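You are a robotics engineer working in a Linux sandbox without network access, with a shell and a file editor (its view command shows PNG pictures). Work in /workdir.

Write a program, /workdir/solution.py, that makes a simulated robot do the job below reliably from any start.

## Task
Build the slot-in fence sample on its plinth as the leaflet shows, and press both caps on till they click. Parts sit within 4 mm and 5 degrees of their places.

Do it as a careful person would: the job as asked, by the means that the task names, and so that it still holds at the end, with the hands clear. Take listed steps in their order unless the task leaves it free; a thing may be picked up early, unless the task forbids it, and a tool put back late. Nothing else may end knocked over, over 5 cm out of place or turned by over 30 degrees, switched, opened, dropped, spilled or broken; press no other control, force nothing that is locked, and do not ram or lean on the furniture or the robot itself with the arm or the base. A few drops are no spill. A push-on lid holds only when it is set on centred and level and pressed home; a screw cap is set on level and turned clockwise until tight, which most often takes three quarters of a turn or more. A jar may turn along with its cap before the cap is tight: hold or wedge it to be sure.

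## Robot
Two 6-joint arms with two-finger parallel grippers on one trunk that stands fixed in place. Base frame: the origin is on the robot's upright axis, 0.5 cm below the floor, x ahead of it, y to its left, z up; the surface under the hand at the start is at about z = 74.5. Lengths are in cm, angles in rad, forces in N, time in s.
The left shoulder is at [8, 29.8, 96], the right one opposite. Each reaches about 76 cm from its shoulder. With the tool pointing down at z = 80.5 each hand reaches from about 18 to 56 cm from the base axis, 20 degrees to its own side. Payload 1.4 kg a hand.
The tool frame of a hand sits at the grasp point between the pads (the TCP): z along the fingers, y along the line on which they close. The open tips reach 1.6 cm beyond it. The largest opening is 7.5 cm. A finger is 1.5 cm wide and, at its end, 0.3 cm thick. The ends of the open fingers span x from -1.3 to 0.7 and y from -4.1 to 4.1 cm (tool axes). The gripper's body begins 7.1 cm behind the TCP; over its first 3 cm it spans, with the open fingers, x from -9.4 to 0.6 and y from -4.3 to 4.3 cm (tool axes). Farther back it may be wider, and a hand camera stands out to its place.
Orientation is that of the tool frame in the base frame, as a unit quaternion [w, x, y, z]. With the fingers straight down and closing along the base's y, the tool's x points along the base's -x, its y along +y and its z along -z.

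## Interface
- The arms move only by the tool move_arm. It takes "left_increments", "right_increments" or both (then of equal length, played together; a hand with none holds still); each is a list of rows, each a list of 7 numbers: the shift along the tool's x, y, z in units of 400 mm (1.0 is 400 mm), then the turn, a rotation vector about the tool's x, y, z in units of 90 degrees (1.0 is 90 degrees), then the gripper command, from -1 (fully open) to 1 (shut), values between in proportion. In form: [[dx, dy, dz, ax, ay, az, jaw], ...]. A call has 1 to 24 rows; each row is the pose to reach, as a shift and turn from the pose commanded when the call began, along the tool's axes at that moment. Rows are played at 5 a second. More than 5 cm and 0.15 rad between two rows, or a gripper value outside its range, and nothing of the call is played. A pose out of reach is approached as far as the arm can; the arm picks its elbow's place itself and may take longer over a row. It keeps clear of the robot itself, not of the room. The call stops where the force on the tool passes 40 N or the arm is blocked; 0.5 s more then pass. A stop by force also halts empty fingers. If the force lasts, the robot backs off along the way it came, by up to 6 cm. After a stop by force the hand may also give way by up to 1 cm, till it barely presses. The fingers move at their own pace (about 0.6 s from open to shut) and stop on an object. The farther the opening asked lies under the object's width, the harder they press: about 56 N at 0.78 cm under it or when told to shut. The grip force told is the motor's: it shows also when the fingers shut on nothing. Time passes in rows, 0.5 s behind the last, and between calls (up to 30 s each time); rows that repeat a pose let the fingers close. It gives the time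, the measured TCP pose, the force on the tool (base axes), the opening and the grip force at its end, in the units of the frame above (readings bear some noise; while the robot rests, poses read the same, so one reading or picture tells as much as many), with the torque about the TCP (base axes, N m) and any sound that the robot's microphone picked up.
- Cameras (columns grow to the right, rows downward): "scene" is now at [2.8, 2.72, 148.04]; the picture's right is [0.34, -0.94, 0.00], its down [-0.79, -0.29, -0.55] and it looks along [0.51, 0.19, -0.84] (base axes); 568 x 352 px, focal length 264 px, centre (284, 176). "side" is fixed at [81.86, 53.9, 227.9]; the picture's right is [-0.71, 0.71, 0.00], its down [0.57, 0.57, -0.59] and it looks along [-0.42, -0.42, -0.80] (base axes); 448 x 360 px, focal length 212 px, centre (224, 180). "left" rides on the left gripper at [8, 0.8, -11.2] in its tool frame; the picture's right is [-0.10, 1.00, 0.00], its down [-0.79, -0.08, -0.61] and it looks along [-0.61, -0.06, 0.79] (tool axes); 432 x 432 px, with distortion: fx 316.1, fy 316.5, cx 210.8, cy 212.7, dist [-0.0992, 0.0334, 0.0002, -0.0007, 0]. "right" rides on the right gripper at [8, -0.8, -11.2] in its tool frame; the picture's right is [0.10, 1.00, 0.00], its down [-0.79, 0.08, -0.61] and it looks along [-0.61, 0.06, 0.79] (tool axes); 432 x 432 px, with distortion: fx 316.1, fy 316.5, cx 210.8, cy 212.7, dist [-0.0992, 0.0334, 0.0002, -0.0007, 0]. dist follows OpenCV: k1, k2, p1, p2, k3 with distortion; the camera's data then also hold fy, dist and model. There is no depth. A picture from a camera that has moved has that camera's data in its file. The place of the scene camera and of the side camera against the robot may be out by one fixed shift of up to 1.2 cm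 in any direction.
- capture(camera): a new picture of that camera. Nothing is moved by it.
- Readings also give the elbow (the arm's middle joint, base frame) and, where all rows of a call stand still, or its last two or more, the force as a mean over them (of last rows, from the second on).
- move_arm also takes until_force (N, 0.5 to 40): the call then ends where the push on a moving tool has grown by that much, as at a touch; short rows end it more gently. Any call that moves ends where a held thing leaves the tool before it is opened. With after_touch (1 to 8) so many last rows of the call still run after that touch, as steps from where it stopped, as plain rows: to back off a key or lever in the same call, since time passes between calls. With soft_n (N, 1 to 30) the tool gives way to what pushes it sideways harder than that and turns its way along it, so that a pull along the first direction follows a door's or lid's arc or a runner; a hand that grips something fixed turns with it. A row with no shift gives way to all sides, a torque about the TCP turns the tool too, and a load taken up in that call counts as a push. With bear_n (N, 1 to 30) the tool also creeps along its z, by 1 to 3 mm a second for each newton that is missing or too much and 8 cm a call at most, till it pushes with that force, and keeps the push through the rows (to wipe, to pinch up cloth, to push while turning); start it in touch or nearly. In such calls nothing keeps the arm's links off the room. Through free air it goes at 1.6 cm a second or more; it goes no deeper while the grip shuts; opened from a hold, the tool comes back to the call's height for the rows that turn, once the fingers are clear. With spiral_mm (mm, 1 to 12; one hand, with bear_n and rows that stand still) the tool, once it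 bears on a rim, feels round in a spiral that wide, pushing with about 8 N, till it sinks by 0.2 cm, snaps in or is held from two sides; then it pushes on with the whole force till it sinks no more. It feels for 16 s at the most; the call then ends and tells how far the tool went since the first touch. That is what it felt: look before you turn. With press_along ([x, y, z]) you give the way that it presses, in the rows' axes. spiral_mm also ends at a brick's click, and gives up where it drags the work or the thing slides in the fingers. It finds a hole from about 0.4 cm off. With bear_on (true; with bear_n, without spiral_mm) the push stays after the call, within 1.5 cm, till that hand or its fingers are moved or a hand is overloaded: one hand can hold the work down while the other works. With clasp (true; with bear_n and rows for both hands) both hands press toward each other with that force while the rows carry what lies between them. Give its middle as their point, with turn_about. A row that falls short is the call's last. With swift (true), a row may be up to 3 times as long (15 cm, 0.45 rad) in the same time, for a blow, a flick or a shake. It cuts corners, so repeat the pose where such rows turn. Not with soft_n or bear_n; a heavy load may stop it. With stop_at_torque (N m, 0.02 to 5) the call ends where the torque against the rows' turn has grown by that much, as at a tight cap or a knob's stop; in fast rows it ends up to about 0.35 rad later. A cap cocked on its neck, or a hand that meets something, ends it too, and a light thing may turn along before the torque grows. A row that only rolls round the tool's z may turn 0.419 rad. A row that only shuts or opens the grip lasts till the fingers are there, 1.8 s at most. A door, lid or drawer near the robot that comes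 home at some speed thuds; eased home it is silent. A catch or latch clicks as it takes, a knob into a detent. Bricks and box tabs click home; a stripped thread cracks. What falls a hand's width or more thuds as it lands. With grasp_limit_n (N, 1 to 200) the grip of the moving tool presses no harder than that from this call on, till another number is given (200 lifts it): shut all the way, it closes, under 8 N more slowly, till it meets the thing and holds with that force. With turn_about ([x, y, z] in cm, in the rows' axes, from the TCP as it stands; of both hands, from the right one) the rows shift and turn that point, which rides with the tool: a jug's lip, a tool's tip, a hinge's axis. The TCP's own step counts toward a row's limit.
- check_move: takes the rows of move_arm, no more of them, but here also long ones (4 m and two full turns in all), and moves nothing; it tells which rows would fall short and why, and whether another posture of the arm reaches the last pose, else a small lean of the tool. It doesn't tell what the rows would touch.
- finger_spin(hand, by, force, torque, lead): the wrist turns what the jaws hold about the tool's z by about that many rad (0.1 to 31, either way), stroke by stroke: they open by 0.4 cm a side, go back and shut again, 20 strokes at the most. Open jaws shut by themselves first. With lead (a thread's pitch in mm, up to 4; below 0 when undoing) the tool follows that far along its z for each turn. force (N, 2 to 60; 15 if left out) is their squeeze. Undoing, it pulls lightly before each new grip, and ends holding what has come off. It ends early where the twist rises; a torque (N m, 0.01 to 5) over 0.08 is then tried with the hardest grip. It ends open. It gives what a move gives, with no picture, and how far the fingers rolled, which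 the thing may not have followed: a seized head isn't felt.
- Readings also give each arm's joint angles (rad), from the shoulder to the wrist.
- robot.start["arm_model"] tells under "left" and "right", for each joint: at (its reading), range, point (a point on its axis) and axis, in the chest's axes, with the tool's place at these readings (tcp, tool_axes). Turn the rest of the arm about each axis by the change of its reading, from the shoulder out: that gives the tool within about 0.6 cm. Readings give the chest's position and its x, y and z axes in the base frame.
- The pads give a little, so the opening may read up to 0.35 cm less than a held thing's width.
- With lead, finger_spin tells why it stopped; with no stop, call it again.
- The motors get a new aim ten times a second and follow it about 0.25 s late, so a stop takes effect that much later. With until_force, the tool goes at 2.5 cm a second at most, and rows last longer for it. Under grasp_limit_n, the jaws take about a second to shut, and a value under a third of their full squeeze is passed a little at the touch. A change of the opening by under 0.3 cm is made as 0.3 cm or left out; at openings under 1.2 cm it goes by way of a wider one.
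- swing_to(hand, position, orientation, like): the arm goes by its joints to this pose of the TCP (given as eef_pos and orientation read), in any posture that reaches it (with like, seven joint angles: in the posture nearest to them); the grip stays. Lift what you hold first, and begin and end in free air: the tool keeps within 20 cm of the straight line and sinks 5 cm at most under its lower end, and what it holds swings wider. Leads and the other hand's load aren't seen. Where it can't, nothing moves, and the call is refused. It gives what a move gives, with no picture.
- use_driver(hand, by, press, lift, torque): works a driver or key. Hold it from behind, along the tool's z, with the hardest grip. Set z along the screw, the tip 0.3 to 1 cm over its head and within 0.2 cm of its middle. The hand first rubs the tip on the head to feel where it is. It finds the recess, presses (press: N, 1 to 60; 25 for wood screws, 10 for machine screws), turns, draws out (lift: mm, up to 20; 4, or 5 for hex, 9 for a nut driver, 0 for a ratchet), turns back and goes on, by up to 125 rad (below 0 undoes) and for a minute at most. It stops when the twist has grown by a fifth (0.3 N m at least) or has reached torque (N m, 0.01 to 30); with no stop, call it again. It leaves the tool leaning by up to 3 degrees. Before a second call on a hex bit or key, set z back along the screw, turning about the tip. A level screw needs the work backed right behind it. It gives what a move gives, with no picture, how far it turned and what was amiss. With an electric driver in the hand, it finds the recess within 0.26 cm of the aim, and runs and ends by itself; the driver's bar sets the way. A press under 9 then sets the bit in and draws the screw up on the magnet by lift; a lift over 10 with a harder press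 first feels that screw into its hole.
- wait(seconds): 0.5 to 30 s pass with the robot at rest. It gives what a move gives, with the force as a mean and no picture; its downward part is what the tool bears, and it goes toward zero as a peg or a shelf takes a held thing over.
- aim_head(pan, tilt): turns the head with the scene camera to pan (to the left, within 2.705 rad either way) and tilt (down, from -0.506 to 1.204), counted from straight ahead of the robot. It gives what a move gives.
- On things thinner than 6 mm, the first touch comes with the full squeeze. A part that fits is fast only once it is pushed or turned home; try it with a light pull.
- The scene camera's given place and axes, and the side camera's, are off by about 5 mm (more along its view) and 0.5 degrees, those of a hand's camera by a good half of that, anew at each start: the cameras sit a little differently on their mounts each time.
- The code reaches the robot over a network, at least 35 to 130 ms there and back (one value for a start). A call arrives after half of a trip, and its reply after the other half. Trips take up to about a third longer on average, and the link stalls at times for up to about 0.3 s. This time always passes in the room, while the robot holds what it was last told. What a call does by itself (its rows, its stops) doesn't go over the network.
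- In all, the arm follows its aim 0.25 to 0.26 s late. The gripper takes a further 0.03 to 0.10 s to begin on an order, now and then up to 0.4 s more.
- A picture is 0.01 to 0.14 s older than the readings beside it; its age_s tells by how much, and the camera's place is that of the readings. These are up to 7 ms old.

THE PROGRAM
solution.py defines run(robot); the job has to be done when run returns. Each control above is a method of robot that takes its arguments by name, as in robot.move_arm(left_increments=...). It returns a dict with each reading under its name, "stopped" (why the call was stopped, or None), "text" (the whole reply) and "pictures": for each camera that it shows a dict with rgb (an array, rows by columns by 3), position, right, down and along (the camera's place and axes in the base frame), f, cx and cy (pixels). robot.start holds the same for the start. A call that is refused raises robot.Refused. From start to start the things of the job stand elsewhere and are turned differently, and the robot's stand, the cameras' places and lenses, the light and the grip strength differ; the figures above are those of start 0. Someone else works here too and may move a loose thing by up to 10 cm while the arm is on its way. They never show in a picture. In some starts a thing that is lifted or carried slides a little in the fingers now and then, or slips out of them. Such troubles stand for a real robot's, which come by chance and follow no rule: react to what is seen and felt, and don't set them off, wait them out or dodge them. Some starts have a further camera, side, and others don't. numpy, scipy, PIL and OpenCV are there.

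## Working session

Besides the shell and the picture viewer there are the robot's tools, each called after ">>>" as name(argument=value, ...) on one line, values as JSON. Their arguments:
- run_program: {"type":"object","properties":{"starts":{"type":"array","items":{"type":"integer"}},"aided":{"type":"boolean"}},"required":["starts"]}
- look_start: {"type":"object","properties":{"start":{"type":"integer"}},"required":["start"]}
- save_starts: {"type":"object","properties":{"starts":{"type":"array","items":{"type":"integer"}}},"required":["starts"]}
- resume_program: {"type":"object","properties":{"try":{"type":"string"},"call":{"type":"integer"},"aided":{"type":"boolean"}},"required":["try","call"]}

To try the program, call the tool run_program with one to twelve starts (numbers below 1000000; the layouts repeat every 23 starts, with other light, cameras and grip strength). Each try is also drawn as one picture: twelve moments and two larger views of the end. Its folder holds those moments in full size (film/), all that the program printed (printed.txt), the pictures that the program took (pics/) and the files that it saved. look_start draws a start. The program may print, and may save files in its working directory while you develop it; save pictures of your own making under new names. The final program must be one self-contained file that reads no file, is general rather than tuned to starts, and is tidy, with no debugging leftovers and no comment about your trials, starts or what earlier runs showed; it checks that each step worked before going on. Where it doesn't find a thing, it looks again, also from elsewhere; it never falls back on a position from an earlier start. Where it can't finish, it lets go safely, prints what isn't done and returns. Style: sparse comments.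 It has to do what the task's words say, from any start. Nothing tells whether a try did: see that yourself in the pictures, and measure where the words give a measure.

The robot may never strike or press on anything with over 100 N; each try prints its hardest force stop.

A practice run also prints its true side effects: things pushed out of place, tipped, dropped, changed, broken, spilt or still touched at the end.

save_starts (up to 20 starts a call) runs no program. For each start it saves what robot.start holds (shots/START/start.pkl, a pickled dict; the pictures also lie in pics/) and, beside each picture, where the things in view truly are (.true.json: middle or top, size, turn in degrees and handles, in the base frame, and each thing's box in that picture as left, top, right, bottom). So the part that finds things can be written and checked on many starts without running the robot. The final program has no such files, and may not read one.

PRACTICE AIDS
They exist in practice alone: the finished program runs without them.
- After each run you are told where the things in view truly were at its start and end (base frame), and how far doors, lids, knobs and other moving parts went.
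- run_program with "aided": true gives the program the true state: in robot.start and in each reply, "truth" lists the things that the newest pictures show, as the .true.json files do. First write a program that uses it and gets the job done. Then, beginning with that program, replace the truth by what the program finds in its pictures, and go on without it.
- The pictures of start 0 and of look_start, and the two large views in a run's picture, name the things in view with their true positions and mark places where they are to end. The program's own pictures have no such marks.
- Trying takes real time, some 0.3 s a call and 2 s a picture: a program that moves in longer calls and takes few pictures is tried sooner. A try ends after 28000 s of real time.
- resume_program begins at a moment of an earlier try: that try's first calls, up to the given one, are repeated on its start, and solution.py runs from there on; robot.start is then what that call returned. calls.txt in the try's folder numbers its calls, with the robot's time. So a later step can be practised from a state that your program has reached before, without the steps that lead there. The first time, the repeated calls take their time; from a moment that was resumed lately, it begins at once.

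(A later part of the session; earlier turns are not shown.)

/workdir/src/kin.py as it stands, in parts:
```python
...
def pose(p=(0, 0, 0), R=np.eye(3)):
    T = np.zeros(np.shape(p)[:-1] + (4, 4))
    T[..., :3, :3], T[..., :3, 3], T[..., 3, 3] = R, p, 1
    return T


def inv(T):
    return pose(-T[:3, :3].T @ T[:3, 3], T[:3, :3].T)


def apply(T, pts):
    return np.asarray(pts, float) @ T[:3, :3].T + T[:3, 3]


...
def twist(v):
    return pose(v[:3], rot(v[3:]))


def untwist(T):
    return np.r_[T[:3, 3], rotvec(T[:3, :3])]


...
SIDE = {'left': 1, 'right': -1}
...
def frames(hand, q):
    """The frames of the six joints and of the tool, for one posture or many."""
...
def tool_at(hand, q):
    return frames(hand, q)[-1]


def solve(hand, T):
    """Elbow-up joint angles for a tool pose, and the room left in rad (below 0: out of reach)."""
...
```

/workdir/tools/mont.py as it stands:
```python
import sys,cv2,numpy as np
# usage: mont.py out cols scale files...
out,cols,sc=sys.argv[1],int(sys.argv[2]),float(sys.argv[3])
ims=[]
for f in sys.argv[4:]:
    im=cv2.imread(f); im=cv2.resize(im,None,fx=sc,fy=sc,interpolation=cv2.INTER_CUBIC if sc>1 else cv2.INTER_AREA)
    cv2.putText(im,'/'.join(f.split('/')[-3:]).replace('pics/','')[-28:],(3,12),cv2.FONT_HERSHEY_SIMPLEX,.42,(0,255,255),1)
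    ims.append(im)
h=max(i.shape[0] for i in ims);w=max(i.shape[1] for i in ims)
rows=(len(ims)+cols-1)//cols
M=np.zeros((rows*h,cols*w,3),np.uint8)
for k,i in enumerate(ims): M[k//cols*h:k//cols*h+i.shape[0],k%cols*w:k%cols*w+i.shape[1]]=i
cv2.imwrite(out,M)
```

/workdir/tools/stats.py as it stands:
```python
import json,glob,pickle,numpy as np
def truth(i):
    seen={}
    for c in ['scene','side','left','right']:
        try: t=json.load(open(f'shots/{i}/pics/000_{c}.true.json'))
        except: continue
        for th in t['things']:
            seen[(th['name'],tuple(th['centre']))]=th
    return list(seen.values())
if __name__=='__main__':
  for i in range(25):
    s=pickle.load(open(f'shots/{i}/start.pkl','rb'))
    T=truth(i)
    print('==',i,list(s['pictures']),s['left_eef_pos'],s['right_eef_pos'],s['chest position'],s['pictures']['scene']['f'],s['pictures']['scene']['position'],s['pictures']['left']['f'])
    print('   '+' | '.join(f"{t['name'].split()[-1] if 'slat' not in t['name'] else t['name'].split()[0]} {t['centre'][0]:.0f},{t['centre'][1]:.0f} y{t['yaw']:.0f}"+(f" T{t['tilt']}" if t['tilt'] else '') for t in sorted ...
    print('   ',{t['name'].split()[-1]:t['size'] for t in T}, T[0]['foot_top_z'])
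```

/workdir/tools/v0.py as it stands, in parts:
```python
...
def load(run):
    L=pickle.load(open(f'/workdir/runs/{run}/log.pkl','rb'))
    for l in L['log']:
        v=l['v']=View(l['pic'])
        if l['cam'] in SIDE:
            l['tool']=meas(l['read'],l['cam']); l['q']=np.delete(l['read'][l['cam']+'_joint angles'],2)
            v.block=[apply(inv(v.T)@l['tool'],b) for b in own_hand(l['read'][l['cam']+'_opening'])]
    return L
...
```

```bash
cd /workdir; python tools/stats.py | head -72; cat shots/0/pics/000_scene.true.json | head -80
```

```text
== 0 ['scene', 'right', 'left', 'side'] [32.77, 27.32, 97.07] [27.48, -2.37, 97.03] [0.02, 0.01, 96.01] 263.8 [  2.8    2.72 148.04] 316.1
   plinth 53,24 y-76 | rail 36,52 y-75 | rail 52,-10 y-83 | leaflet 70,34 y-73 | post 53,56 y-74 | post 62,-1 y-93 | larch 38,-8 y-94 | larch 21,42 y-49 | larch 57,-6 y-76 | larch 46,59 y-79 | cap 37,24 y-101 | cap 42,14 y-83 | teal 41,52 y-85
    {'plinth': [33.5, 11.8, 5.4], 'post': [3.9, 3.9, 22.4], 'rail': [19.6, 1.8, 1.8], 'slat': [19.6, 1.8, 3.0], 'cap': [4.6, 4.6, 2.2], 'leaflet': [38.9, 17.8, 24.6]} [74.5, 79.9]
== 1 ['scene', 'right', 'left', 'side'] [32.01, 23.44, 96.07] [32.56, -8.25, 96.18] [-0.0, 0.0, 95.99] 220.7 [ 2.8600e+00 -9.0000e-02  1.4763e+02] 316.1
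   plinth 56,17 y-68 | rail 41,46 y-81 | rail 52,-16 y-87 | post 69,45 y-69 | post 63,-4 y-60 | larch 38,-6 y-109 | larch 34,43 y-84 | larch 57,-15 y-78 | larch 56,47 y-91 | cap 38,16 y-83 | cap 41,8 y-98 | teal 47,50 y-93
    {'plinth': [33.1, 11.7, 5.3], 'post': [3.9, 3.9, 22.1], 'rail': [19.3, 1.7, 1.7], 'slat': [19.3, 1.7, 2.9], 'cap': [4.6, 4.6, 2.1]} [73.6, 79.0]
== 2 ['scene', 'right', 'left', 'side'] [34.55, 34.51, 96.07] [27.17, -1.17, 96.23] [0.0, -0.01, 96.01] 278.4 [  2.82   1.74 147.78] 316.1
   plinth 54,25 y-78 | rail 28,37 y-70 | rail 38,-5 y-91 | leaflet 75,32 y-81 | post 57,55 y-96 | post 74,5 y-57 | larch 49,-1 y-72 | larch 35,54 y-74 | larch 58,-8 y-71 | larch 48,58 y-71 | cap 42,32 y-92 | cap 37,21 y-75 | teal 44,56 y-76
    {'plinth': [33.5, 11.8, 5.4], 'post': [3.9, 3.9, 22.4], 'rail': [19.6, 1.8, 1.8], 'slat': [19.6, 1.8, 3.0], 'cap': [4.6, 4.6, 2.2], 'leaflet': [39.2, 18.0, 24.8]} [73.6, 79.0]
== 3 ['scene', 'right', 'left', 'side'] [34.36, 19.38, 96.17] [26.35, -6.53, 96.27] [-0.0, 0.01, 96.0] 263.3 [  3.13   1.33 148.  ] 316.1
   plinth 56,16 y-78 | rail 45,48 y-86 | rail 51,-18 y-84 | post 62,40 y-122 | post 62,-7 y-80 | larch 41,-7 y-52 | larch 27,32 y-120 | larch 58,-16 y-85 | larch 56,47 y-84 | cap 42,23 y-100 | cap 44,8 y-74 | teal 50,49 y-80
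    {'plinth': [35.8, 12.6, 5.8], 'post': [4.2, 4.2, 23.9], 'rail': [21.0, 1.9, 1.9], 'slat': [21.0, 1.9, 3.2], 'cap': [4.9, 4.9, 2.3]} [73.6, 79.4]
== 4 ['scene', 'right', 'left', 'side'] [37.12, 28.89, 95.85] [27.11, -2.87, 96.07] [0.01, -0.0, 96.0] 270.0 [  3.01   1.15 147.86] 316.1
   plinth 54,23 y-76 | rail 41,54 y-76 | rail 52,-8 y-74 | leaflet 76,27 y-79 | post 58,47 y-98 | post 67,-6 y-68 | larch 38,-2 y-113 | larch 26,44 y-115 | larch 60,-11 y-82 | larch 51,53 y-79 | cap 40,33 y-102 | cap 43,15 y-43 | teal 46,54 y-85
    {'plinth': [33.4, 11.8, 5.4], 'post': [3.9, 3.9, 22.3], 'rail': [19.5, 1.8, 1.8], 'slat': [19.5, 1.8, 2.9], 'cap': [4.6, 4.6, 2.2], 'leaflet': [43.5, 20.0, 27.5]} [73.4, 78.8]
== 5 ['scene', 'right', 'left', 'side'] [35.31, 26.13, 97.23] [26.77, -6.17, 97.31] [0.0, -0.01, 96.01] 273.1 [  3.42   1.8  148.42] 316.1
   plinth 56,16 y-93 | rail 44,48 y-96 | rail 50,-17 y-80 | post 62,46 y-97 | post 63,-7 y-51 | larch 45,-6 y-83 | larch 32,34 y-74 | larch 57,-18 y-83 | larch 55,51 y-81 | cap 42,26 y-64 | cap 40,17 y-105 | teal 50,52 y-82
    {'plinth': [34.3, 12.1, 5.6], 'post': [4.0, 4.0, 22.9], 'rail': [20.1, 1.8, 1.8], 'slat': [20.1, 1.8, 3.0], 'cap': [4.7, 4.7, 2.2]} [74.8, 80.3]
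== 6 ['scene', 'right', 'left', 'side'] [31.74, 9.96, 96.77] [25.66, -47.05, 96.42] [0.01, 0.01, 95.99] 278.2 [3.5000e+00 2.0000e-02 1.4828e+02] 316.1
   plinth 60,4 y-97 | rail 51,35 y-97 | rail 36,-24 y-93 | post 69,34 y-124 | post 58,-26 y-94 | larch 45,-16 y-96 | larch 35,30 y-96 | larch 51,-29 y-98 | larch 62,36 y-95 | cap 45,8 y-78 | cap 40,0 y-103 | teal 58,36 y-97
    {'plinth': [36.8, 13.0, 6.0], 'post': [4.3, 4.3, 24.6], 'rail': [21.5, 1.9, 1.9], 'slat': [21.5, 1.9, 3.2], 'cap': [5.1, 5.1, 2.4]} [74.0, 79.9]
== 7 ['scene', 'right', 'left', 'side'] [22.58, 50.04, 99.1] [26.22, -7.19, 98.28] [-0.01, 0.01, 96.01] 254.7 [  2.98   1.73 147.93] 316.1
   plinth 57,14 y-74 | rail 44,50 y-77 | rail 53,-19 y-81 | post 62,42 y-93 | post 67,-15 y-93 | larch 35,-8 y-84 | larch 34,33 y-111 | larch 43,-5 y-102 | larch 56,46 y-81 | cap 38,14 y-104 | cap 44,8 y-79 | teal 52,47 y-80
    {'plinth': [32.1, 11.3, 5.2], 'post': [3.8, 3.8, 21.4], 'rail': [18.8, 1.7, 1.7], 'slat': [18.8, 1.7, 2.8], 'cap': [4.4, 4.4, 2.1]} [73.3, 78.5]
== 8 ['scene', 'right', 'left', 'side'] [27.24, 45.27, 96.26] [30.85, -12.45, 96.5] [-0.02, 0.0, 96.01] 214.7 [  1.92  -0.59 146.84] 316.1
   plinth 61,3 y-96 | rail 51,30 y-97 | rail 48,-23 y-94 | post 70,34 y-117 | post 68,-24 y-87 | larch 38,-16 y-96 | larch 39,28 y-70 | larch 52,-28 y-86 | larch 61,34 y-91 | cap 44,13 y-115 | cap 43,3 y-87 | teal 56,39 y-85
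    {'plinth': [32.8, 11.6, 5.3], 'post': [3.9, 3.9, 21.9], 'rail': [19.2, 1.7, 1.7], 'slat': [19.2, 1.7, 2.9], 'cap': [4.5, 4.5, 2.1]} [73.9, 79.3]
== 9 ['scene', 'right', 'left', 'side'] [30.83, 12.71, 95.65] [29.68, -15.32, 98.49] [0.01, 0.01, 96.0] 212.1 [  3.98   1.04 148.95] 316.1
   plinth 56,8 y-93 | rail 50,38 y-96 | rail 47,-26 y-102 | post 68,32 y-111 | post 62,-21 y-121 | larch 32,-19 y-94 | larch 36,34 y-91 | larch 53,-25 y-92 | larch 62,39 y-96 | cap 43,20 y-99 | cap 44,-2 y-90 | teal 56,41 y-98
    {'plinth': [35.0, 12.3, 5.7], 'post': [4.1, 4.1, 23.3], 'rail': [20.5, 1.9, 1.9], 'slat': [20.5, 1.9, 3.1], 'cap': [4.8, 4.8, 2.3]} [73.0, 78.7]
== 10 ['scene', 'right', 'left', 'side'] [28.23, 27.93, 99.98] [27.24, -1.29, 96.12] [-0.01, -0.01, 96.01] 234.1 [  3.03   2.48 148.2 ] 316.1
   plinth 52,21 y-79 | rail 38,55 y-97 | rail 52,-11 y-76 | post 62,50 y-49 | post 62,-0 y-39 | larch 36,-6 y-92 | larch 26,47 y-71 | larch 58,-12 y-67 | larch 48,56 y-78 | cap 36,25 y-107 | cap 38,15 y-80 | teal 52,57 y-79
    {'plinth': [36.1, 12.7, 5.8], 'post': [4.2, 4.2, 24.1], 'rail': [21.1, 1.9, 1.9], 'slat': [21.1, 1.9, 3.2], 'cap': [5.0, 5.0, 2.3]} [73.4, 79.2]
== 11 ['scene', 'right', 'left', 'side'] [33.18, 21.83, 96.55] [26.45, -6.19, 96.59] [-0.01, -0.01, 96.0] 252.8 [  3.39   2.52 148.61] 316.1
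   plinth 56,16 y-82 | rail 44,48 y-82 | rail 54,-19 y-84 | post 65,39 y-64 | post 68,-10 y-46 | larch 46,-7 y-97 | larch 35,35 y-106 | larch 58,-18 y-80 | larch 57,50 y-80 | cap 40,19 y-106 | cap 44,8 y-69 | teal 50,50 y-91
    {'plinth': [35.6, 12.6, 5.8], 'post': [4.2, 4.2, 23.8], 'rail': [20.8, 1.9, 1.9], 'slat': [20.8, 1.9, 3.1], 'cap': [4.9, 4.9, 2.3]} [73.9, 79.7]
== 12 ['scene', 'right', 'left', 'side'] [29.19, 26.84, 101.18] [27.05, -5.0, 95.75] [-0.0, 0.01, 96.01] 283.0 [  3.2    2.21 148.28] 316.1
   plinth 56,20 y-80 | rail 38,48 y-78 | rail 39,-3 y-69 | post 56,55 y-78 | post 67,-3 y-46 | larch 52,-15 y-90 | larch 32,38 y-97 | larch 61,-12 y-93 | larch 49,48 y-80 | cap 39,21 y-75 | cap 44,12 y-58 | teal 41,56 y-78
    {'plinth': [31.9, 11.3, 5.2], 'post': [3.8, 3.8, 21.3], 'rail': [18.7, 1.7, 1.7], 'slat': [18.7, 1.7, 2.8], 'cap': [4.4, 4.4, 2.1]} [73.3, 78.5]
== 13 ['scene', 'right', 'left', 'side'] [30.4, 14.18, 95.51] [30.99, -11.94, 95.66] [-0.0, -0.01, 95.97] 223.6 [ 3.7200e+00 -7.0000e-02  1.4854e+02] 316.1
   plinth 57,3 y-99 | rail 53,38 y-105 | rail 37,-12 y-93 | post 73,28 y-82 | post 58,-19 y-66 | larch 31,-13 y-104 | larch 42,32 y-80 | larch 53,-32 y-101 | larch 66,33 y-97 | cap 45,6 y-105 | cap 44,-2 y-97 | teal 58,34 y-100
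    {'plinth': [32.8, 11.6, 5.3], 'post': [3.9, 3.9, 21.9], 'rail': [19.2, 1.7, 1.7], 'slat': [19.2, 1.7, 2.9], 'cap': [4.5, 4.5, 2.1]} [73.1, 78.4]
== 14 ['scene', 'right', 'left', 'side'] [34.07, 20.52, 96.9] [32.36, -9.05, 96.94] [-0.0, -0.0, 96.0] 289.7 [  3.44   1.17 148.31] 316.1
   plinth 58,13 y-82 | rail 45,45 y-89 | rail 49,-21 y-88 | post 66,39 y-109 | post 63,-12 y-59 | larch 38,-14 y-119 | larch 38,41 y-98 | larch 55,-18 y-93 | larch 59,47 y-99 | cap 46,17 y-89 | cap 43,4 y-104 | teal 53,45 y-84
    {'plinth': [35.1, 12.4, 5.7], 'post': [4.1, 4.1, 23.4], 'rail': [20.5, 1.9, 1.9], 'slat': [20.5, 1.9, 3.1], 'cap': [4.9, 4.9, 2.3]} [74.3, 80.0]
== 15 ['scene', 'right', 'left', 'side'] [32.25, 22.82, 101.25] [26.91, -5.89, 96.31] [-0.01, -0.0, 96.01] 231.3 [  2.86   1.91 147.86] 316.1
   plinth 54,15 y-81 | rail 33,36 y-97 | rail 49,-16 y-82 | post 63,40 y-80 | post 62,-13 y-70 | larch 38,-14 y-110 | larch 40,51 y-72 | larch 56,-16 y-75 | larch 55,46 y-71 | cap 40,16 y-77 | cap 44,6 y-83 | teal 50,47 y-87
    {'plinth': [31.6, 11.2, 5.1], 'post': [3.7, 3.7, 21.1], 'rail': [18.5, 1.7, 1.7], 'slat': [18.5, 1.7, 2.8], 'cap': [4.4, 4.4, 2.0]} [73.9, 79.0]
== 16 ['scene', 'right', 'left', 'side'] [35.48, 17.8, 96.12] [31.71, -10.71, 98.15] [-0.01, 0.01, 96.01] 282.7 [  2.82   0.99 147.64] 316.1
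   plinth 58,8 y-85 | rail 48,42 y-87 | rail 48,-22 y-85 | post 73,33 y-114 | post 70,-21 y-54 | larch 32,-13 y-82 | larch 36,40 y-55 | larch 55,-22 y-87 | larch 64,41 y-98 | cap 40,15 y-126 | cap 42,5 y-87 | teal 55,42 y-81
    {'plinth': [34.8, 12.3, 5.6], 'post': [4.1, 4.1, 23.3], 'rail': [20.4, 1.8, 1.8], 'slat': [20.4, 1.8, 3.1], 'cap': [4.8, 4.8, 2.3]} [73.5, 79.2]
== 17 ['scene', 'right', 'left', 'side'] [24.23, 48.33, 102.13] [26.02, -7.73, 99.45] [0.01, -0.0, 96.01] 268.5 [  3.5    1.39 148.42] 316.1
   plinth 61,8 y-91 | rail 50,38 y-82 | rail 38,-12 y-93 | post 68,38 y-113 | post 61,-17 y-103 | larch 44,-11 y-87 | larch 40,43 y-108 | larch 50,-12 y-88 | larch 61,36 y-94 | cap 43,20 y-60 | cap 49,13 y-85 | teal 56,41 y-91
    {'plinth': [33.4, 11.8, 5.4], 'post': [3.9, 3.9, 22.3], 'rail': [19.5, 1.8, 1.8], 'slat': [19.5, 1.8, 2.9], 'cap': [4.6, 4.6, 2.2]} [74.0, 79.4]
== 18 ['scene', 'right', 'left', 'side'] [31.45, 23.76, 96.43] [26.36, -6.27, 96.62] [0.02, 0.03, 95.99] 249.6 [  3.24   1.49 148.15] 316.1
   plinth 54,17 y-83 | rail 42,44 y-89 | rail 52,-19 y-78 | post 66,46 y-98 | post 66,-7 y-101 | larch 42,-18 y-109 | larch 24,39 y-98 | larch 58,-14 y-75 | larch 59,49 y-76 | cap 39,26 y-87 | cap 44,9 y-58 | teal 48,45 y-74
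    {'plinth': [31.4, 11.1, 5.1], 'post': [3.7, 3.7, 21.0], 'rail': [18.4, 1.7, 1.7], 'slat': [18.4, 1.7, 2.8], 'cap': [4.3, 4.3, 2.0]} [74.1, 79.2]
== 19 ['scene', 'right', 'left', 'side'] [30.77, 24.78, 99.36] [27.46, -2.38, 96.06] [-0.0, 0.02, 96.01] 268.1 [  2.     3.39 147.59] 316.1
   plinth 51,25 y-70 | rail 34,52 y-78 | rail 52,-12 y-82 | post 58,53 y-73 | post 62,2 y-64 | larch 36,-6 y-67 | larch 27,48 y-78 | larch 44,-10 y-74 | larch 45,57 y-75 | cap 35,26 y-98 | cap 42,13 y-61 | teal 40,53 y-69
    {'plinth': [34.1, 12.0, 5.5], 'post': [4.0, 4.0, 22.8], 'rail': [20.0, 1.8, 1.8], 'slat': [20.0, 1.8, 3.0], 'cap': [4.7, 4.7, 2.2]} [73.5, 79.0]
== 20 ['scene', 'right', 'left', 'side'] [29.59, 26.53, 102.73] [27.04, -3.29, 95.96] [0.01, -0.02, 95.99] 285.2 [  2.21   3.02 147.62] 316.1
   plinth 53,24 y-81 | rail 27,48 y-87 | rail 53,-7 y-74 | post 57,48 y-83 | post 71,3 y-79 | larch 38,-7 y-96 | larch 32,50 y-78 | larch 63,-8 y-89 | larch 49,57 y-76 | cap 34,26 y-82 | cap 37,17 y-73 | teal 45,56 y-79
    {'plinth': [33.6, 11.9, 5.4], 'post': [4.0, 4.0, 22.4], 'rail': [19.7, 1.8, 1.8], 'slat': [19.7, 1.8, 3.0], 'cap': [4.6, 4.6, 2.2]} [73.4, 78.9]
== 21 ['scene', 'right', 'left', 'side'] [32.17, 21.83, 95.48] [32.61, -7.66, 95.48] [0.0, 0.01, 96.01] 232.9 [  3.28   0.67 148.07] 316.1
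   plinth 53,16 y-89 | rail 45,49 y-91 | rail 48,-21 y-91 | leaflet 73,16 y-88 | post 64,43 y-60 | post 72,-12 y-70 | larch 36,-12 y-94 | larch 36,45 y-116 | larch 61,-16 y-49 | larch 58,47 y-86 | cap 38,19 y-89 | cap 42,6 y-112 | teal 53,46 y-84
    {'plinth': [31.9, 11.2, 5.2], 'post': [3.7, 3.7, 21.3], 'rail': [18.6, 1.7, 1.7], 'slat': [18.6, 1.7, 2.8], 'cap': [4.4, 4.4, 2.1], 'leaflet': [41.3, 18.9, 26.1]} [73.1, 78.2]
== 22 ['scene', 'right', 'left', 'side'] [24.06, 48.77, 96.86] [26.79, -6.05, 97.0] [0.01, -0.01, 95.98] 268.0 [  3.26   1.38 148.16] 316.1
   plinth 57,13 y-83 | rail 54,44 y-81 | rail 38,-16 y-94 | post 72,40 y-64 | post 64,-20 y-59 | larch 45,-25 y-97 | larch 33,39 y-79 | larch 54,-22 y-105 | larch 60,43 y-90 | cap 43,16 y-89 | cap 41,8 y-54 | teal 64,44 y-86
    {'plinth': [35.2, 12.4, 5.7], 'post': [4.1, 4.1, 23.5], 'rail': [20.6, 1.9, 1.9], 'slat': [20.6, 1.9, 3.1], 'cap': [4.9, 4.9, 2.3]} [74.5, 80.2]
== 23 ['scene', 'right', 'left', 'side'] [27.8, 28.37, 96.96] [27.21, -2.22, 97.16] [0.0, 0.01, 96.03] 233.5 [  3.34   2.26 148.46] 316.1
   plinth 53,24 y-76 | rail 36,52 y-75 | rail 52,-10 y-83 | leaflet 70,34 y-73 | post 53,56 y-74 | post 62,-1 y-93 | larch 38,-8 y-94 | larch 21,42 y-49 | larch 57,-6 y-76 | larch 46,59 y-79 | cap 37,24 y-101 | cap 42,14 y-83 | teal 41,52 y-85
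    {'plinth': [33.5, 11.8, 5.4], 'post': [3.9, 3.9, 22.4], 'rail': [19.6, 1.8, 1.8], 'slat': [19.6, 1.8, 3.0], 'cap': [4.6, 4.6, 2.2], 'leaflet': [38.9, 17.8, 24.6]} [74.5, 79.9]
{"time_s": 0.0, "things": [{"name": "fence plinth", "centre": [53.3, 24.2, 77.2], "size": [33.5, 11.8, 5.4], "yaw": -76.0, "tilt": 0, "foot_top_z": [74.5, 79.9], "box": [225, 137, 326, 175]}, {"name": "grooved post", "centre": [53.1, 55.9, 85.7], "size": [3.9, 3.9, 22.4], "yaw": -74.0, "tilt": 0, "foot_top_z": [74.5, 96.9], "box": [177, 99, 203, 138]}, {"name": "grooved post", "centre": [61.6, -1.1, 85.7], "size": [3.9, 3.9, 22.4], "yaw": -93.0, "tilt": 0, "foot_top_z": [74.5, 96.9], "box": [347, 145, 364, 162]}, {"name": "fence rail", "centre": [35.7, 51.8, 75.4], "size": [19.6, 1.8, 1.8], "yaw": -75.0, "tilt": 0, "foot_top_z": [74.5, 76.3], "box": [156, 167, 210, 178]}, {"name": "larch slat", "centre": [38.4, -7.5, 76.0], "size": [19.6, 1.8, 3.0], "yaw": -94.0, "tilt": 0, "foot_top_z": [74.5, 77.5], "box": [326, 205, 395, 239]}, {"name": "larch slat", "centre": [21.1, 42.3, 76.0], "size": [19.6, 1.8, 3.0], "yaw": -49.0, "tilt": 0, "foot_top_z": [74.5, 77.5], "box": [168, 204, 215, 226]}, {"name": "larch slat", "centre": [57.0, -5.5, 76.0], "size": [19.6, 1.8, 3.0], "yaw": -76.0, "tilt": 0, "foot_top_z": [74.5, 77.5], "box": [334, 164, 396, 176]}, {"name": "teal slat", "centre": [41.3, 51.5, 76.0], "size": [19.6, 1.8, 3.0], "yaw": -85.0, "tilt": 0, "foot_top_z": [74.5, 77.5], "box": [161, 149, 218, 169]}, {"name": "larch slat", "centre": [45.7, 58.6, 76.0], "size": [19.6, 1.8, 3.0], "yaw": -79.0, "tilt": 0, "foot_top_z": [74.5, 77.5], "box": [151, 136, 207, 152]}, {"name": "fence rail", "centre": [51.9, -10.5, 75.4], "size": [19.6, 1.8, 1.8], "yaw": -83.0, "tilt": 0, "foot_top_z": [74.5, 76.3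], "box": [345, 181, 409, 198]}, {"name": "pyramid cap", "centre": [36.6, 24.5, 75.6], "size": [4.6, 4.6, 2.2], "yaw": -101.0, "tilt": 0, "foot_top_z": [74.5, 76.7], "box": [247, 186, 267, 205]}, {"name": "pyramid cap", "centre": [41.7, 14.3, 75.6], "size": [4.6, 4.6, 2.2], "yaw": -83.0, "tilt": 0, "foot_top_z": [74.5, 76.7], "box": [284, 183, 301, 200]}, {"name": "fence sample leaflet", "centre": [70.4, 33.5, 86.8], "size": [38.9, 17.8, 24.6], "yaw": -73.0, "tilt": 0, "foot_top_z": [74.5, 99.1], "box": [212, 50, 329, 136]}]}
```

```bash
cd /workdir; python tools/mont.py v/m.png 4 1.0 $(ls runs/005_start0/pics/*left.png | tail -10); rm m.png
```

```text
(no output)
```

View /workdir/v/m.png

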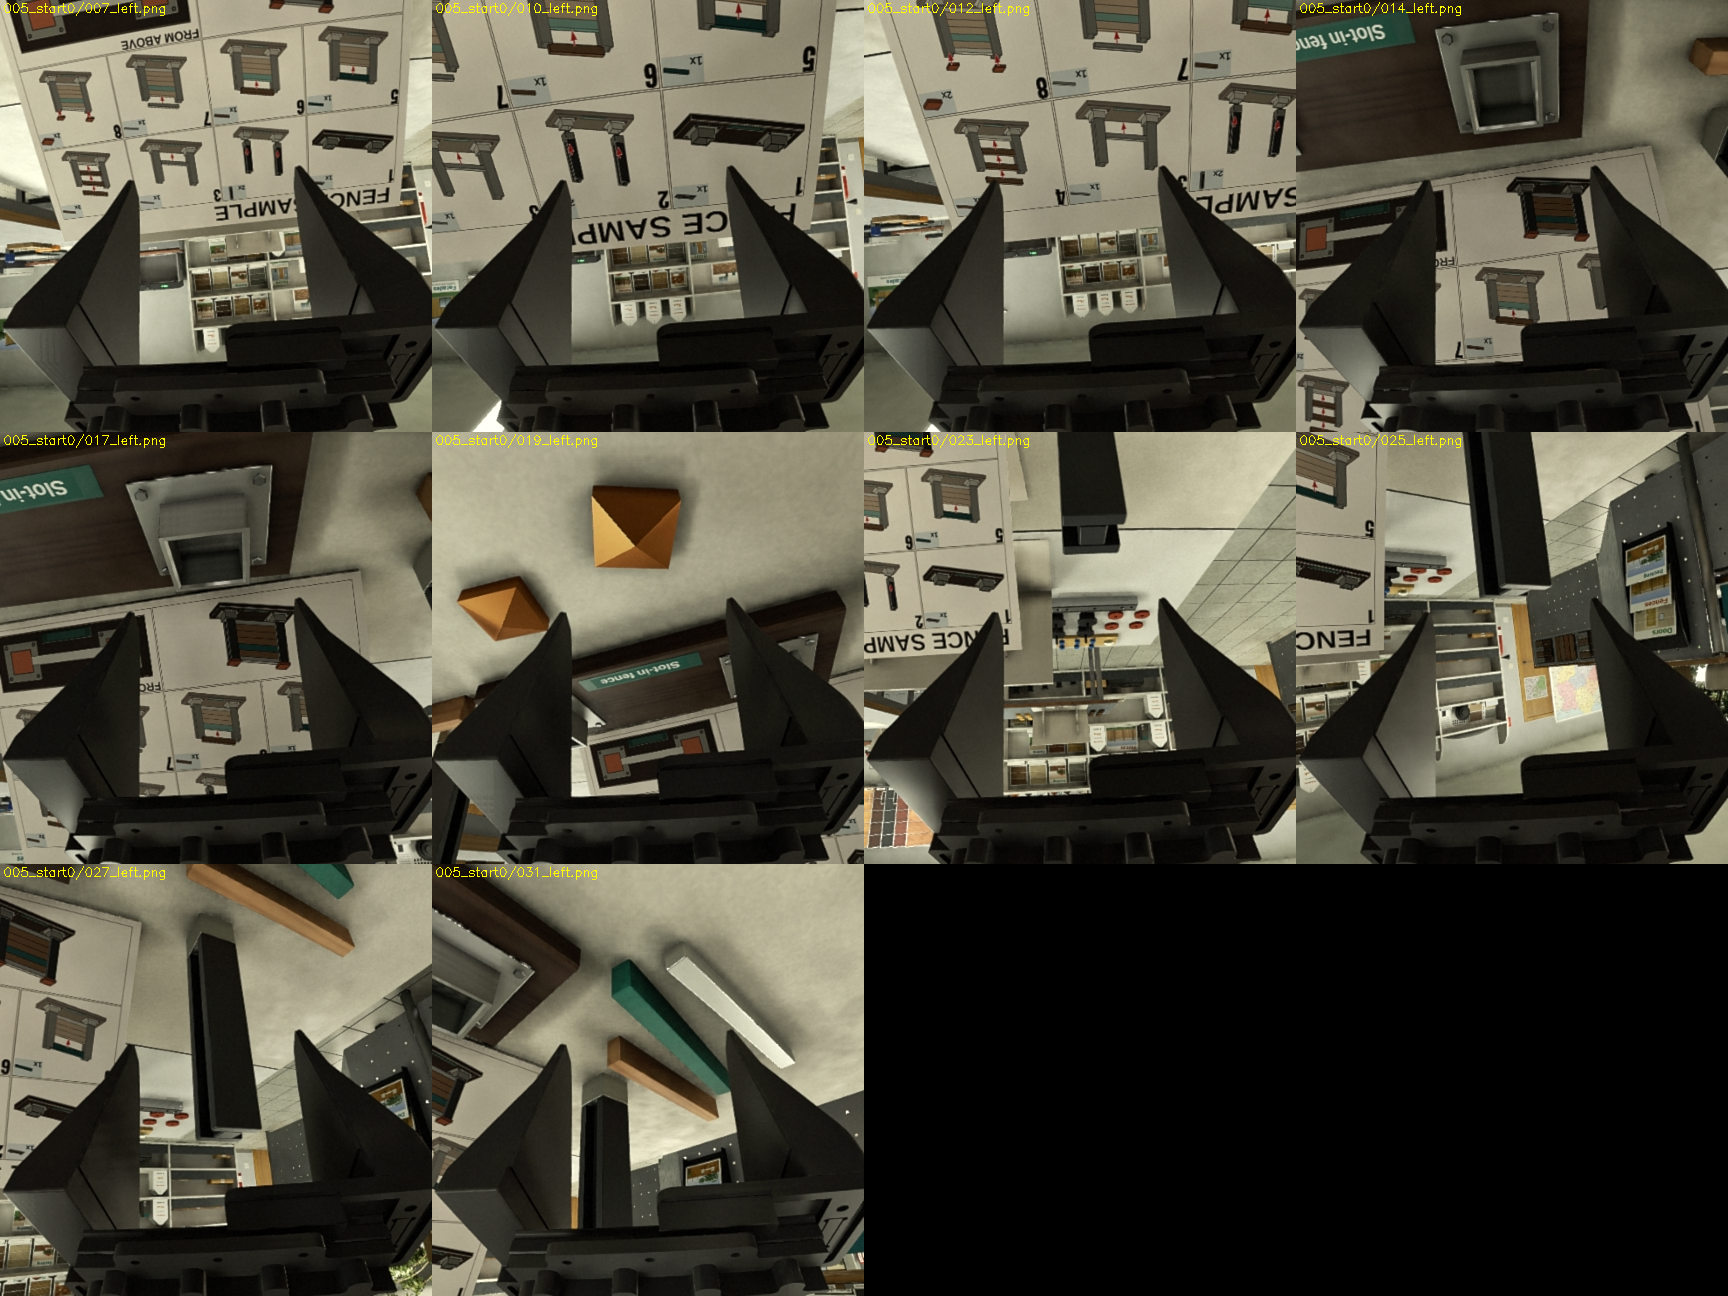

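```bash
cd /workdir/tools; cat > c2.py <<'E'
from v0 import *
from scipy.optimize import least_squares
O=[o for o in pickle.load(open('cal1.pkl','rb')) if o['good']>.5]
print(len(O))
def gtorque(h,q):
    F=frames(h,q); s=SIDE[h]
    ax=[F[0][:3,2]*-s,F[1][:3,1],F[2][:3,1],F[3][:3,1],F[4][:3,0]*-s,F[5][:3,2]*-s]
    masses=[(1,(0,0,13),1.2),(2,(-5,0,13),.9),(3,(-4,0,5),.45),(4,(0,0,0),.4),(6,(-3,0,-11),.9)]
    t=np.zeros(6)
    for k,c,m in masses:
        p=apply(F[k],c)
        for j in range(min(k+1,6)): t[j]+=ax[j]@np.cross(p-F[j][:3,3],[0,0,-9.81*m])/100
    return t
for o in O:
    o['tau']=gtorque(o['h'],o['q']); o['L']=np.linalg.cholesky(np.linalg.inv(o['cov'])).T
    o['fk']=tool_at(o['h'],o['q']); o['lag']=solve(o['h'],o['cmd'])[0]-o['q']
print('fk-vs-read',np.array([untwist(inv(o['fk'])@o['tool']) for o in O]).std(0))
for run in ('007_start0','007_start6'):
  for h in SIDE:
    G=[o for o in O if o['run']==run and o['h']==h]
    for o in G: o['qq']=solve(h,o['tool'])[0]
    print(run,h,len(G),'mount spread',np.array([untwist(inv(inv(G[0]['tool'])@G[0]['T0'])@inv(o['tool'])@o['T0']) for o in G]).std(0))
    for use in ('o','oc','ocg','ocgb','ocgbs','ocgbsk'):
        def res(x,raw=False):
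            R=[]
            for o in G:
                q=o['qq']+x[:6]+x[12:18]*o['tau']*('g' in use)+x[18:24]*np.sign(o['lag'])*('b' in use)+x[24:30]*(o['qq']-[0,.3,1.5,.5,1.57,0])*('s' in use)
                T=pose(x[30:33]*('k' in use))@tool_at(h,q)@inv(o['tool'])@o['T0']@twist(x[6:12]*('c' in use))
                e=untwist(inv(o['T'])@T)
                R.append(untwist(inv(o['T']@inv(o['T0'])@o['tool'])@T@inv(o['T0'])@o['tool']) if raw else o['L']@e)
            return np.array(R) if raw else np.r_[np.ravel(R),x/np.r_[[.1]*6,.5,.5,.5,.02,.02,.02,[.05]*6,[.01]*6,[.05]*6,1,1,1]]
        f=least_squares(res,np.zeros(33),loss='soft_l1',f_scale=2); x=f.x
        r=res(x,True)
        print('  ',use,'chi',np.round(np.sqrt(np.mean(f.fun[:-33]**2)),2),'rms mm/deg',np.round(np.r_[r[:,:3].std(0)*10,np.degrees(r[:,3:].std(0))],2))
        if use in('ocg','ocgb','ocgbsk'): print('       off',np.round(np.degrees(x[:6]),2),'cam',np.round(x[6:9],2),np.round(np.degrees(x[9:12]),2),'comp',np.round(1000*x[12:18],1),'bl',np.round(1000*x[18:24],1),'sc',np.round(x[24:30],3),np.round(x[30:],2))
E
time python c2.py
```

```text
88
fk-vs-read [0.034 0.031 0.026 0.001 0.001 0.001]
007_start0 left 22 mount spread [0.015 0.018 0.014 0.001 0.001 0.001]
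   o chi 13.42 rms mm/deg [1.39 1.54 1.66 0.4  0.37 0.28]
   oc chi 9.17 rms mm/deg [0.95 1.8  1.47 0.4  0.34 0.36]
   ocg chi 6.29 rms mm/deg [1.02 1.23 1.55 0.34 0.28 0.21]
       off [ 0.05  0.77 -0.82  1.06  0.57  0.43] cam [-0.09 -0.16  0.41] [-0.15 -0.26  1.25] comp [ -0.   -0.7   1.    3.6 -26.  -64.5] bl [0. 0. 0. 0. 0. 0.] sc [0. 0. 0. 0. 0. 0.] [0. 0. 0.]
   ocgb chi 3.95 rms mm/deg [0.86 1.16 1.24 0.33 0.24 0.19]
       off [ 0.01  0.47 -0.68  1.06  0.54 -0.68] cam [-0.27 -0.29  0.44] [-0.24  0.26  0.39] comp [ -0.   -0.2   0.1   8.9 -18.5 -66.7] bl [-1.7 -1.1  1.2  2.   0.4 -1.4] sc [0. 0. 0. 0. 0. 0.] [0. 0. 0.]
   ocgbs chi 3.22 rms mm/deg [0.82 0.97 1.14 0.29 0.26 0.18]
   ocgbsk chi 2.94 rms mm/deg [0.9  1.08 1.16 0.31 0.29 0.18]
       off [-0.15  0.58 -0.23  0.98  0.55 -0.64] cam [-0.19 -0.23  0.29] [-0.18  0.07  0.33] comp [ -0.   -0.7   0.7   8.2   7.4 -46.8] bl [-1.1 -1.   0.6  0.9  0.6 -1. ] sc [-0.002  0.009  0.001  0.001  0.003 -0.001] [ 0.45 -0.2   0.27]
007_start0 right 22 mount spread [0.015 0.018 0.018 0.001 0.002 0.001]
   o chi 14.57 rms mm/deg [3.13 2.88 2.7  0.63 0.76 0.23]
   oc chi 11.37 rms mm/deg [3.34 2.98 2.8  0.62 0.77 0.3 ]
   ocg chi 9.68 rms mm/deg [3.07 2.84 2.74 0.62 0.7  0.29]
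       off [-1.92  1.11 -0.01  4.24 -2.35 -0.55] cam [-0.36 -0.08  0.44] [ 0.31  0.43 -0.41] comp [-0.  -0.3 -3.2  4.5 13.1  2.1] bl [0. 0. 0. 0. 0. 0.] sc [0. 0. 0. 0. 0. 0.] [0. 0. 0.]
   ocgb chi 9.2 rms mm/deg [2.79 2.95 2.85 0.62 0.66 0.23]
       off [-2.    0.75 -0.7   4.16 -2.51 -1.33] cam [-0.21 -0.1   0.47] [ 0.2  -0.03  0.19] comp [ 0.   0.4 -1.9 11.  13.2 -7.7] bl [-2.6 -1.6 -0.1  0.3 -3.9 -1. ] sc [0. 0. 0. 0. 0. 0.] [0. 0. 0.]
   ocgbs chi 9.28 rms mm/deg [2.75 3.04 2.72 0.62 0.65 0.3 ]
   ocgbsk chi 8.46 rms mm/deg [2.16 2.2  2.63 0.34 0.36 0.1 ]
       off [-0.53 -3.05  1.42  4.29 -2.48 -0.57] cam [-0.03  0.08  0.22] [ 0.13 -0.44  0.37] comp [ -0.    5.   -4.1  11.   13.4 -42.7] bl [-2.7 -1.6 -0.7 -0.8 -1.8 -0.7] sc [ 0.001 -0.021  0.001  0.001 -0.003 -0.002] [ 1.88 -0.6  -0.46]
007_start6 left 22 mount spread [0.014 0.017 0.017 0.001 0.001 0.001]
   o chi 9.44 rms mm/deg [2.15 1.48 2.56 0.28 0.36 0.24]
   oc chi 7.09 rms mm/deg [2.1  1.65 2.5  0.38 0.43 0.28]
   ocg chi 3.89 rms mm/deg [1.69 1.18 2.05 0.33 0.46 0.29]
       off [ 0.94 -1.74  1.28 -2.29  2.49  3.24] cam [ 0.22  0.24 -0.24] [-0.1  -0.04 -0.23] comp [ 0.   1.4  1.1 -4.8  2.7 27.7] bl [0. 0. 0. 0. 0. 0.] sc [0. 0. 0. 0. 0. 0.] [0. 0. 0.]
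   ocgb chi 2.41 rms mm/deg [1.49 1.27 2.18 0.34 0.46 0.28]
       off [ 1.   -1.59  0.87 -2.15  2.51  3.16] cam [ 0.13  0.22 -0.29] [-0.13  0.12 -0.28] comp [-0.   1.4  1.3 -3.1  2.1 23.1] bl [-2.1 -0.3 -0.2 -0.4 -0.5 -0.1] sc [0. 0. 0. 0. 0. 0.] [0. 0. 0.]
   ocgbs chi 2.17 rms mm/deg [1.28 1.08 1.92 0.3  0.43 0.24]
   ocgbsk chi 2.08 rms mm/deg [1.13 0.92 1.92 0.26 0.39 0.24]
       off [ 1.05 -0.84  0.43 -2.1   2.5   3.1 ] cam [ 0.11  0.17 -0.05] [ 0.02  0.21 -0.41] comp [-0.  -1.4  3.7 -5.7 -3.4 33.8] bl [-2.  -0.3 -0.2 -0.5 -0.2  0. ] sc [ 0.008  0.024 -0.001 -0.004  0.002  0.001] [-0.   0.3 -0.2]
007_start6 right 22 mount spread [0.017 0.019 0.014 0.001 0.001 0.001]
   o chi 15.0 rms mm/deg [1.76 2.51 2.45 0.22 0.31 0.2 ]
   oc chi 4.66 rms mm/deg [0.81 1.3  1.42 0.29 0.32 0.18]
   ocg chi 4.29 rms mm/deg [0.91 1.26 1.43 0.3  0.3  0.18]
       off [-0.06  0.1  -0.06  0.6   0.86  2.55] cam [-0.06 -0.09  0.95] [ 0.23 -0.03 -0.17] comp [ -0.   -0.    0.3   2.8 -15.7  23.5] bl [0. 0. 0. 0. 0. 0.] sc [0. 0. 0. 0. 0. 0.] [0. 0. 0.]
   ocgb chi 2.45 rms mm/deg [0.77 0.98 1.44 0.26 0.28 0.17]
       off [-0.05  0.58 -0.81  0.73  1.    2.39] cam [0.02 0.06 0.74] [ 0.2  -0.22 -0.  ] comp [ 0.   0.1  0.8  3.4 -7.5 -0.7] bl [-1.5 -0.8 -0.3 -0.5  0.9 -1. ] sc [0. 0. 0. 0. 0. 0.] [0. 0. 0.]
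   ocgbs chi 2.07 rms mm/deg [0.74 0.89 1.38 0.23 0.29 0.21]
   ocgbsk chi 2.06 rms mm/deg [0.78 0.77 1.37 0.2  0.29 0.2 ]
       off [-0.06 -1.75  0.35  1.23  1.09  2.64] cam [-0.1  -0.01  0.67] [ 0.08  0.01 -0.07] comp [ -0.    3.7  -2.    2.4   3.4 -58.2] bl [-2.  -1.  -0.1 -0.6  0.3 -0.4] sc [-0.004 -0.021 -0.001 -0.002 -0.004 -0.005] [ 0.11  0.31 -0.15]
real	1m8.324s
user	1m8.330s
sys	0m0.067s
```

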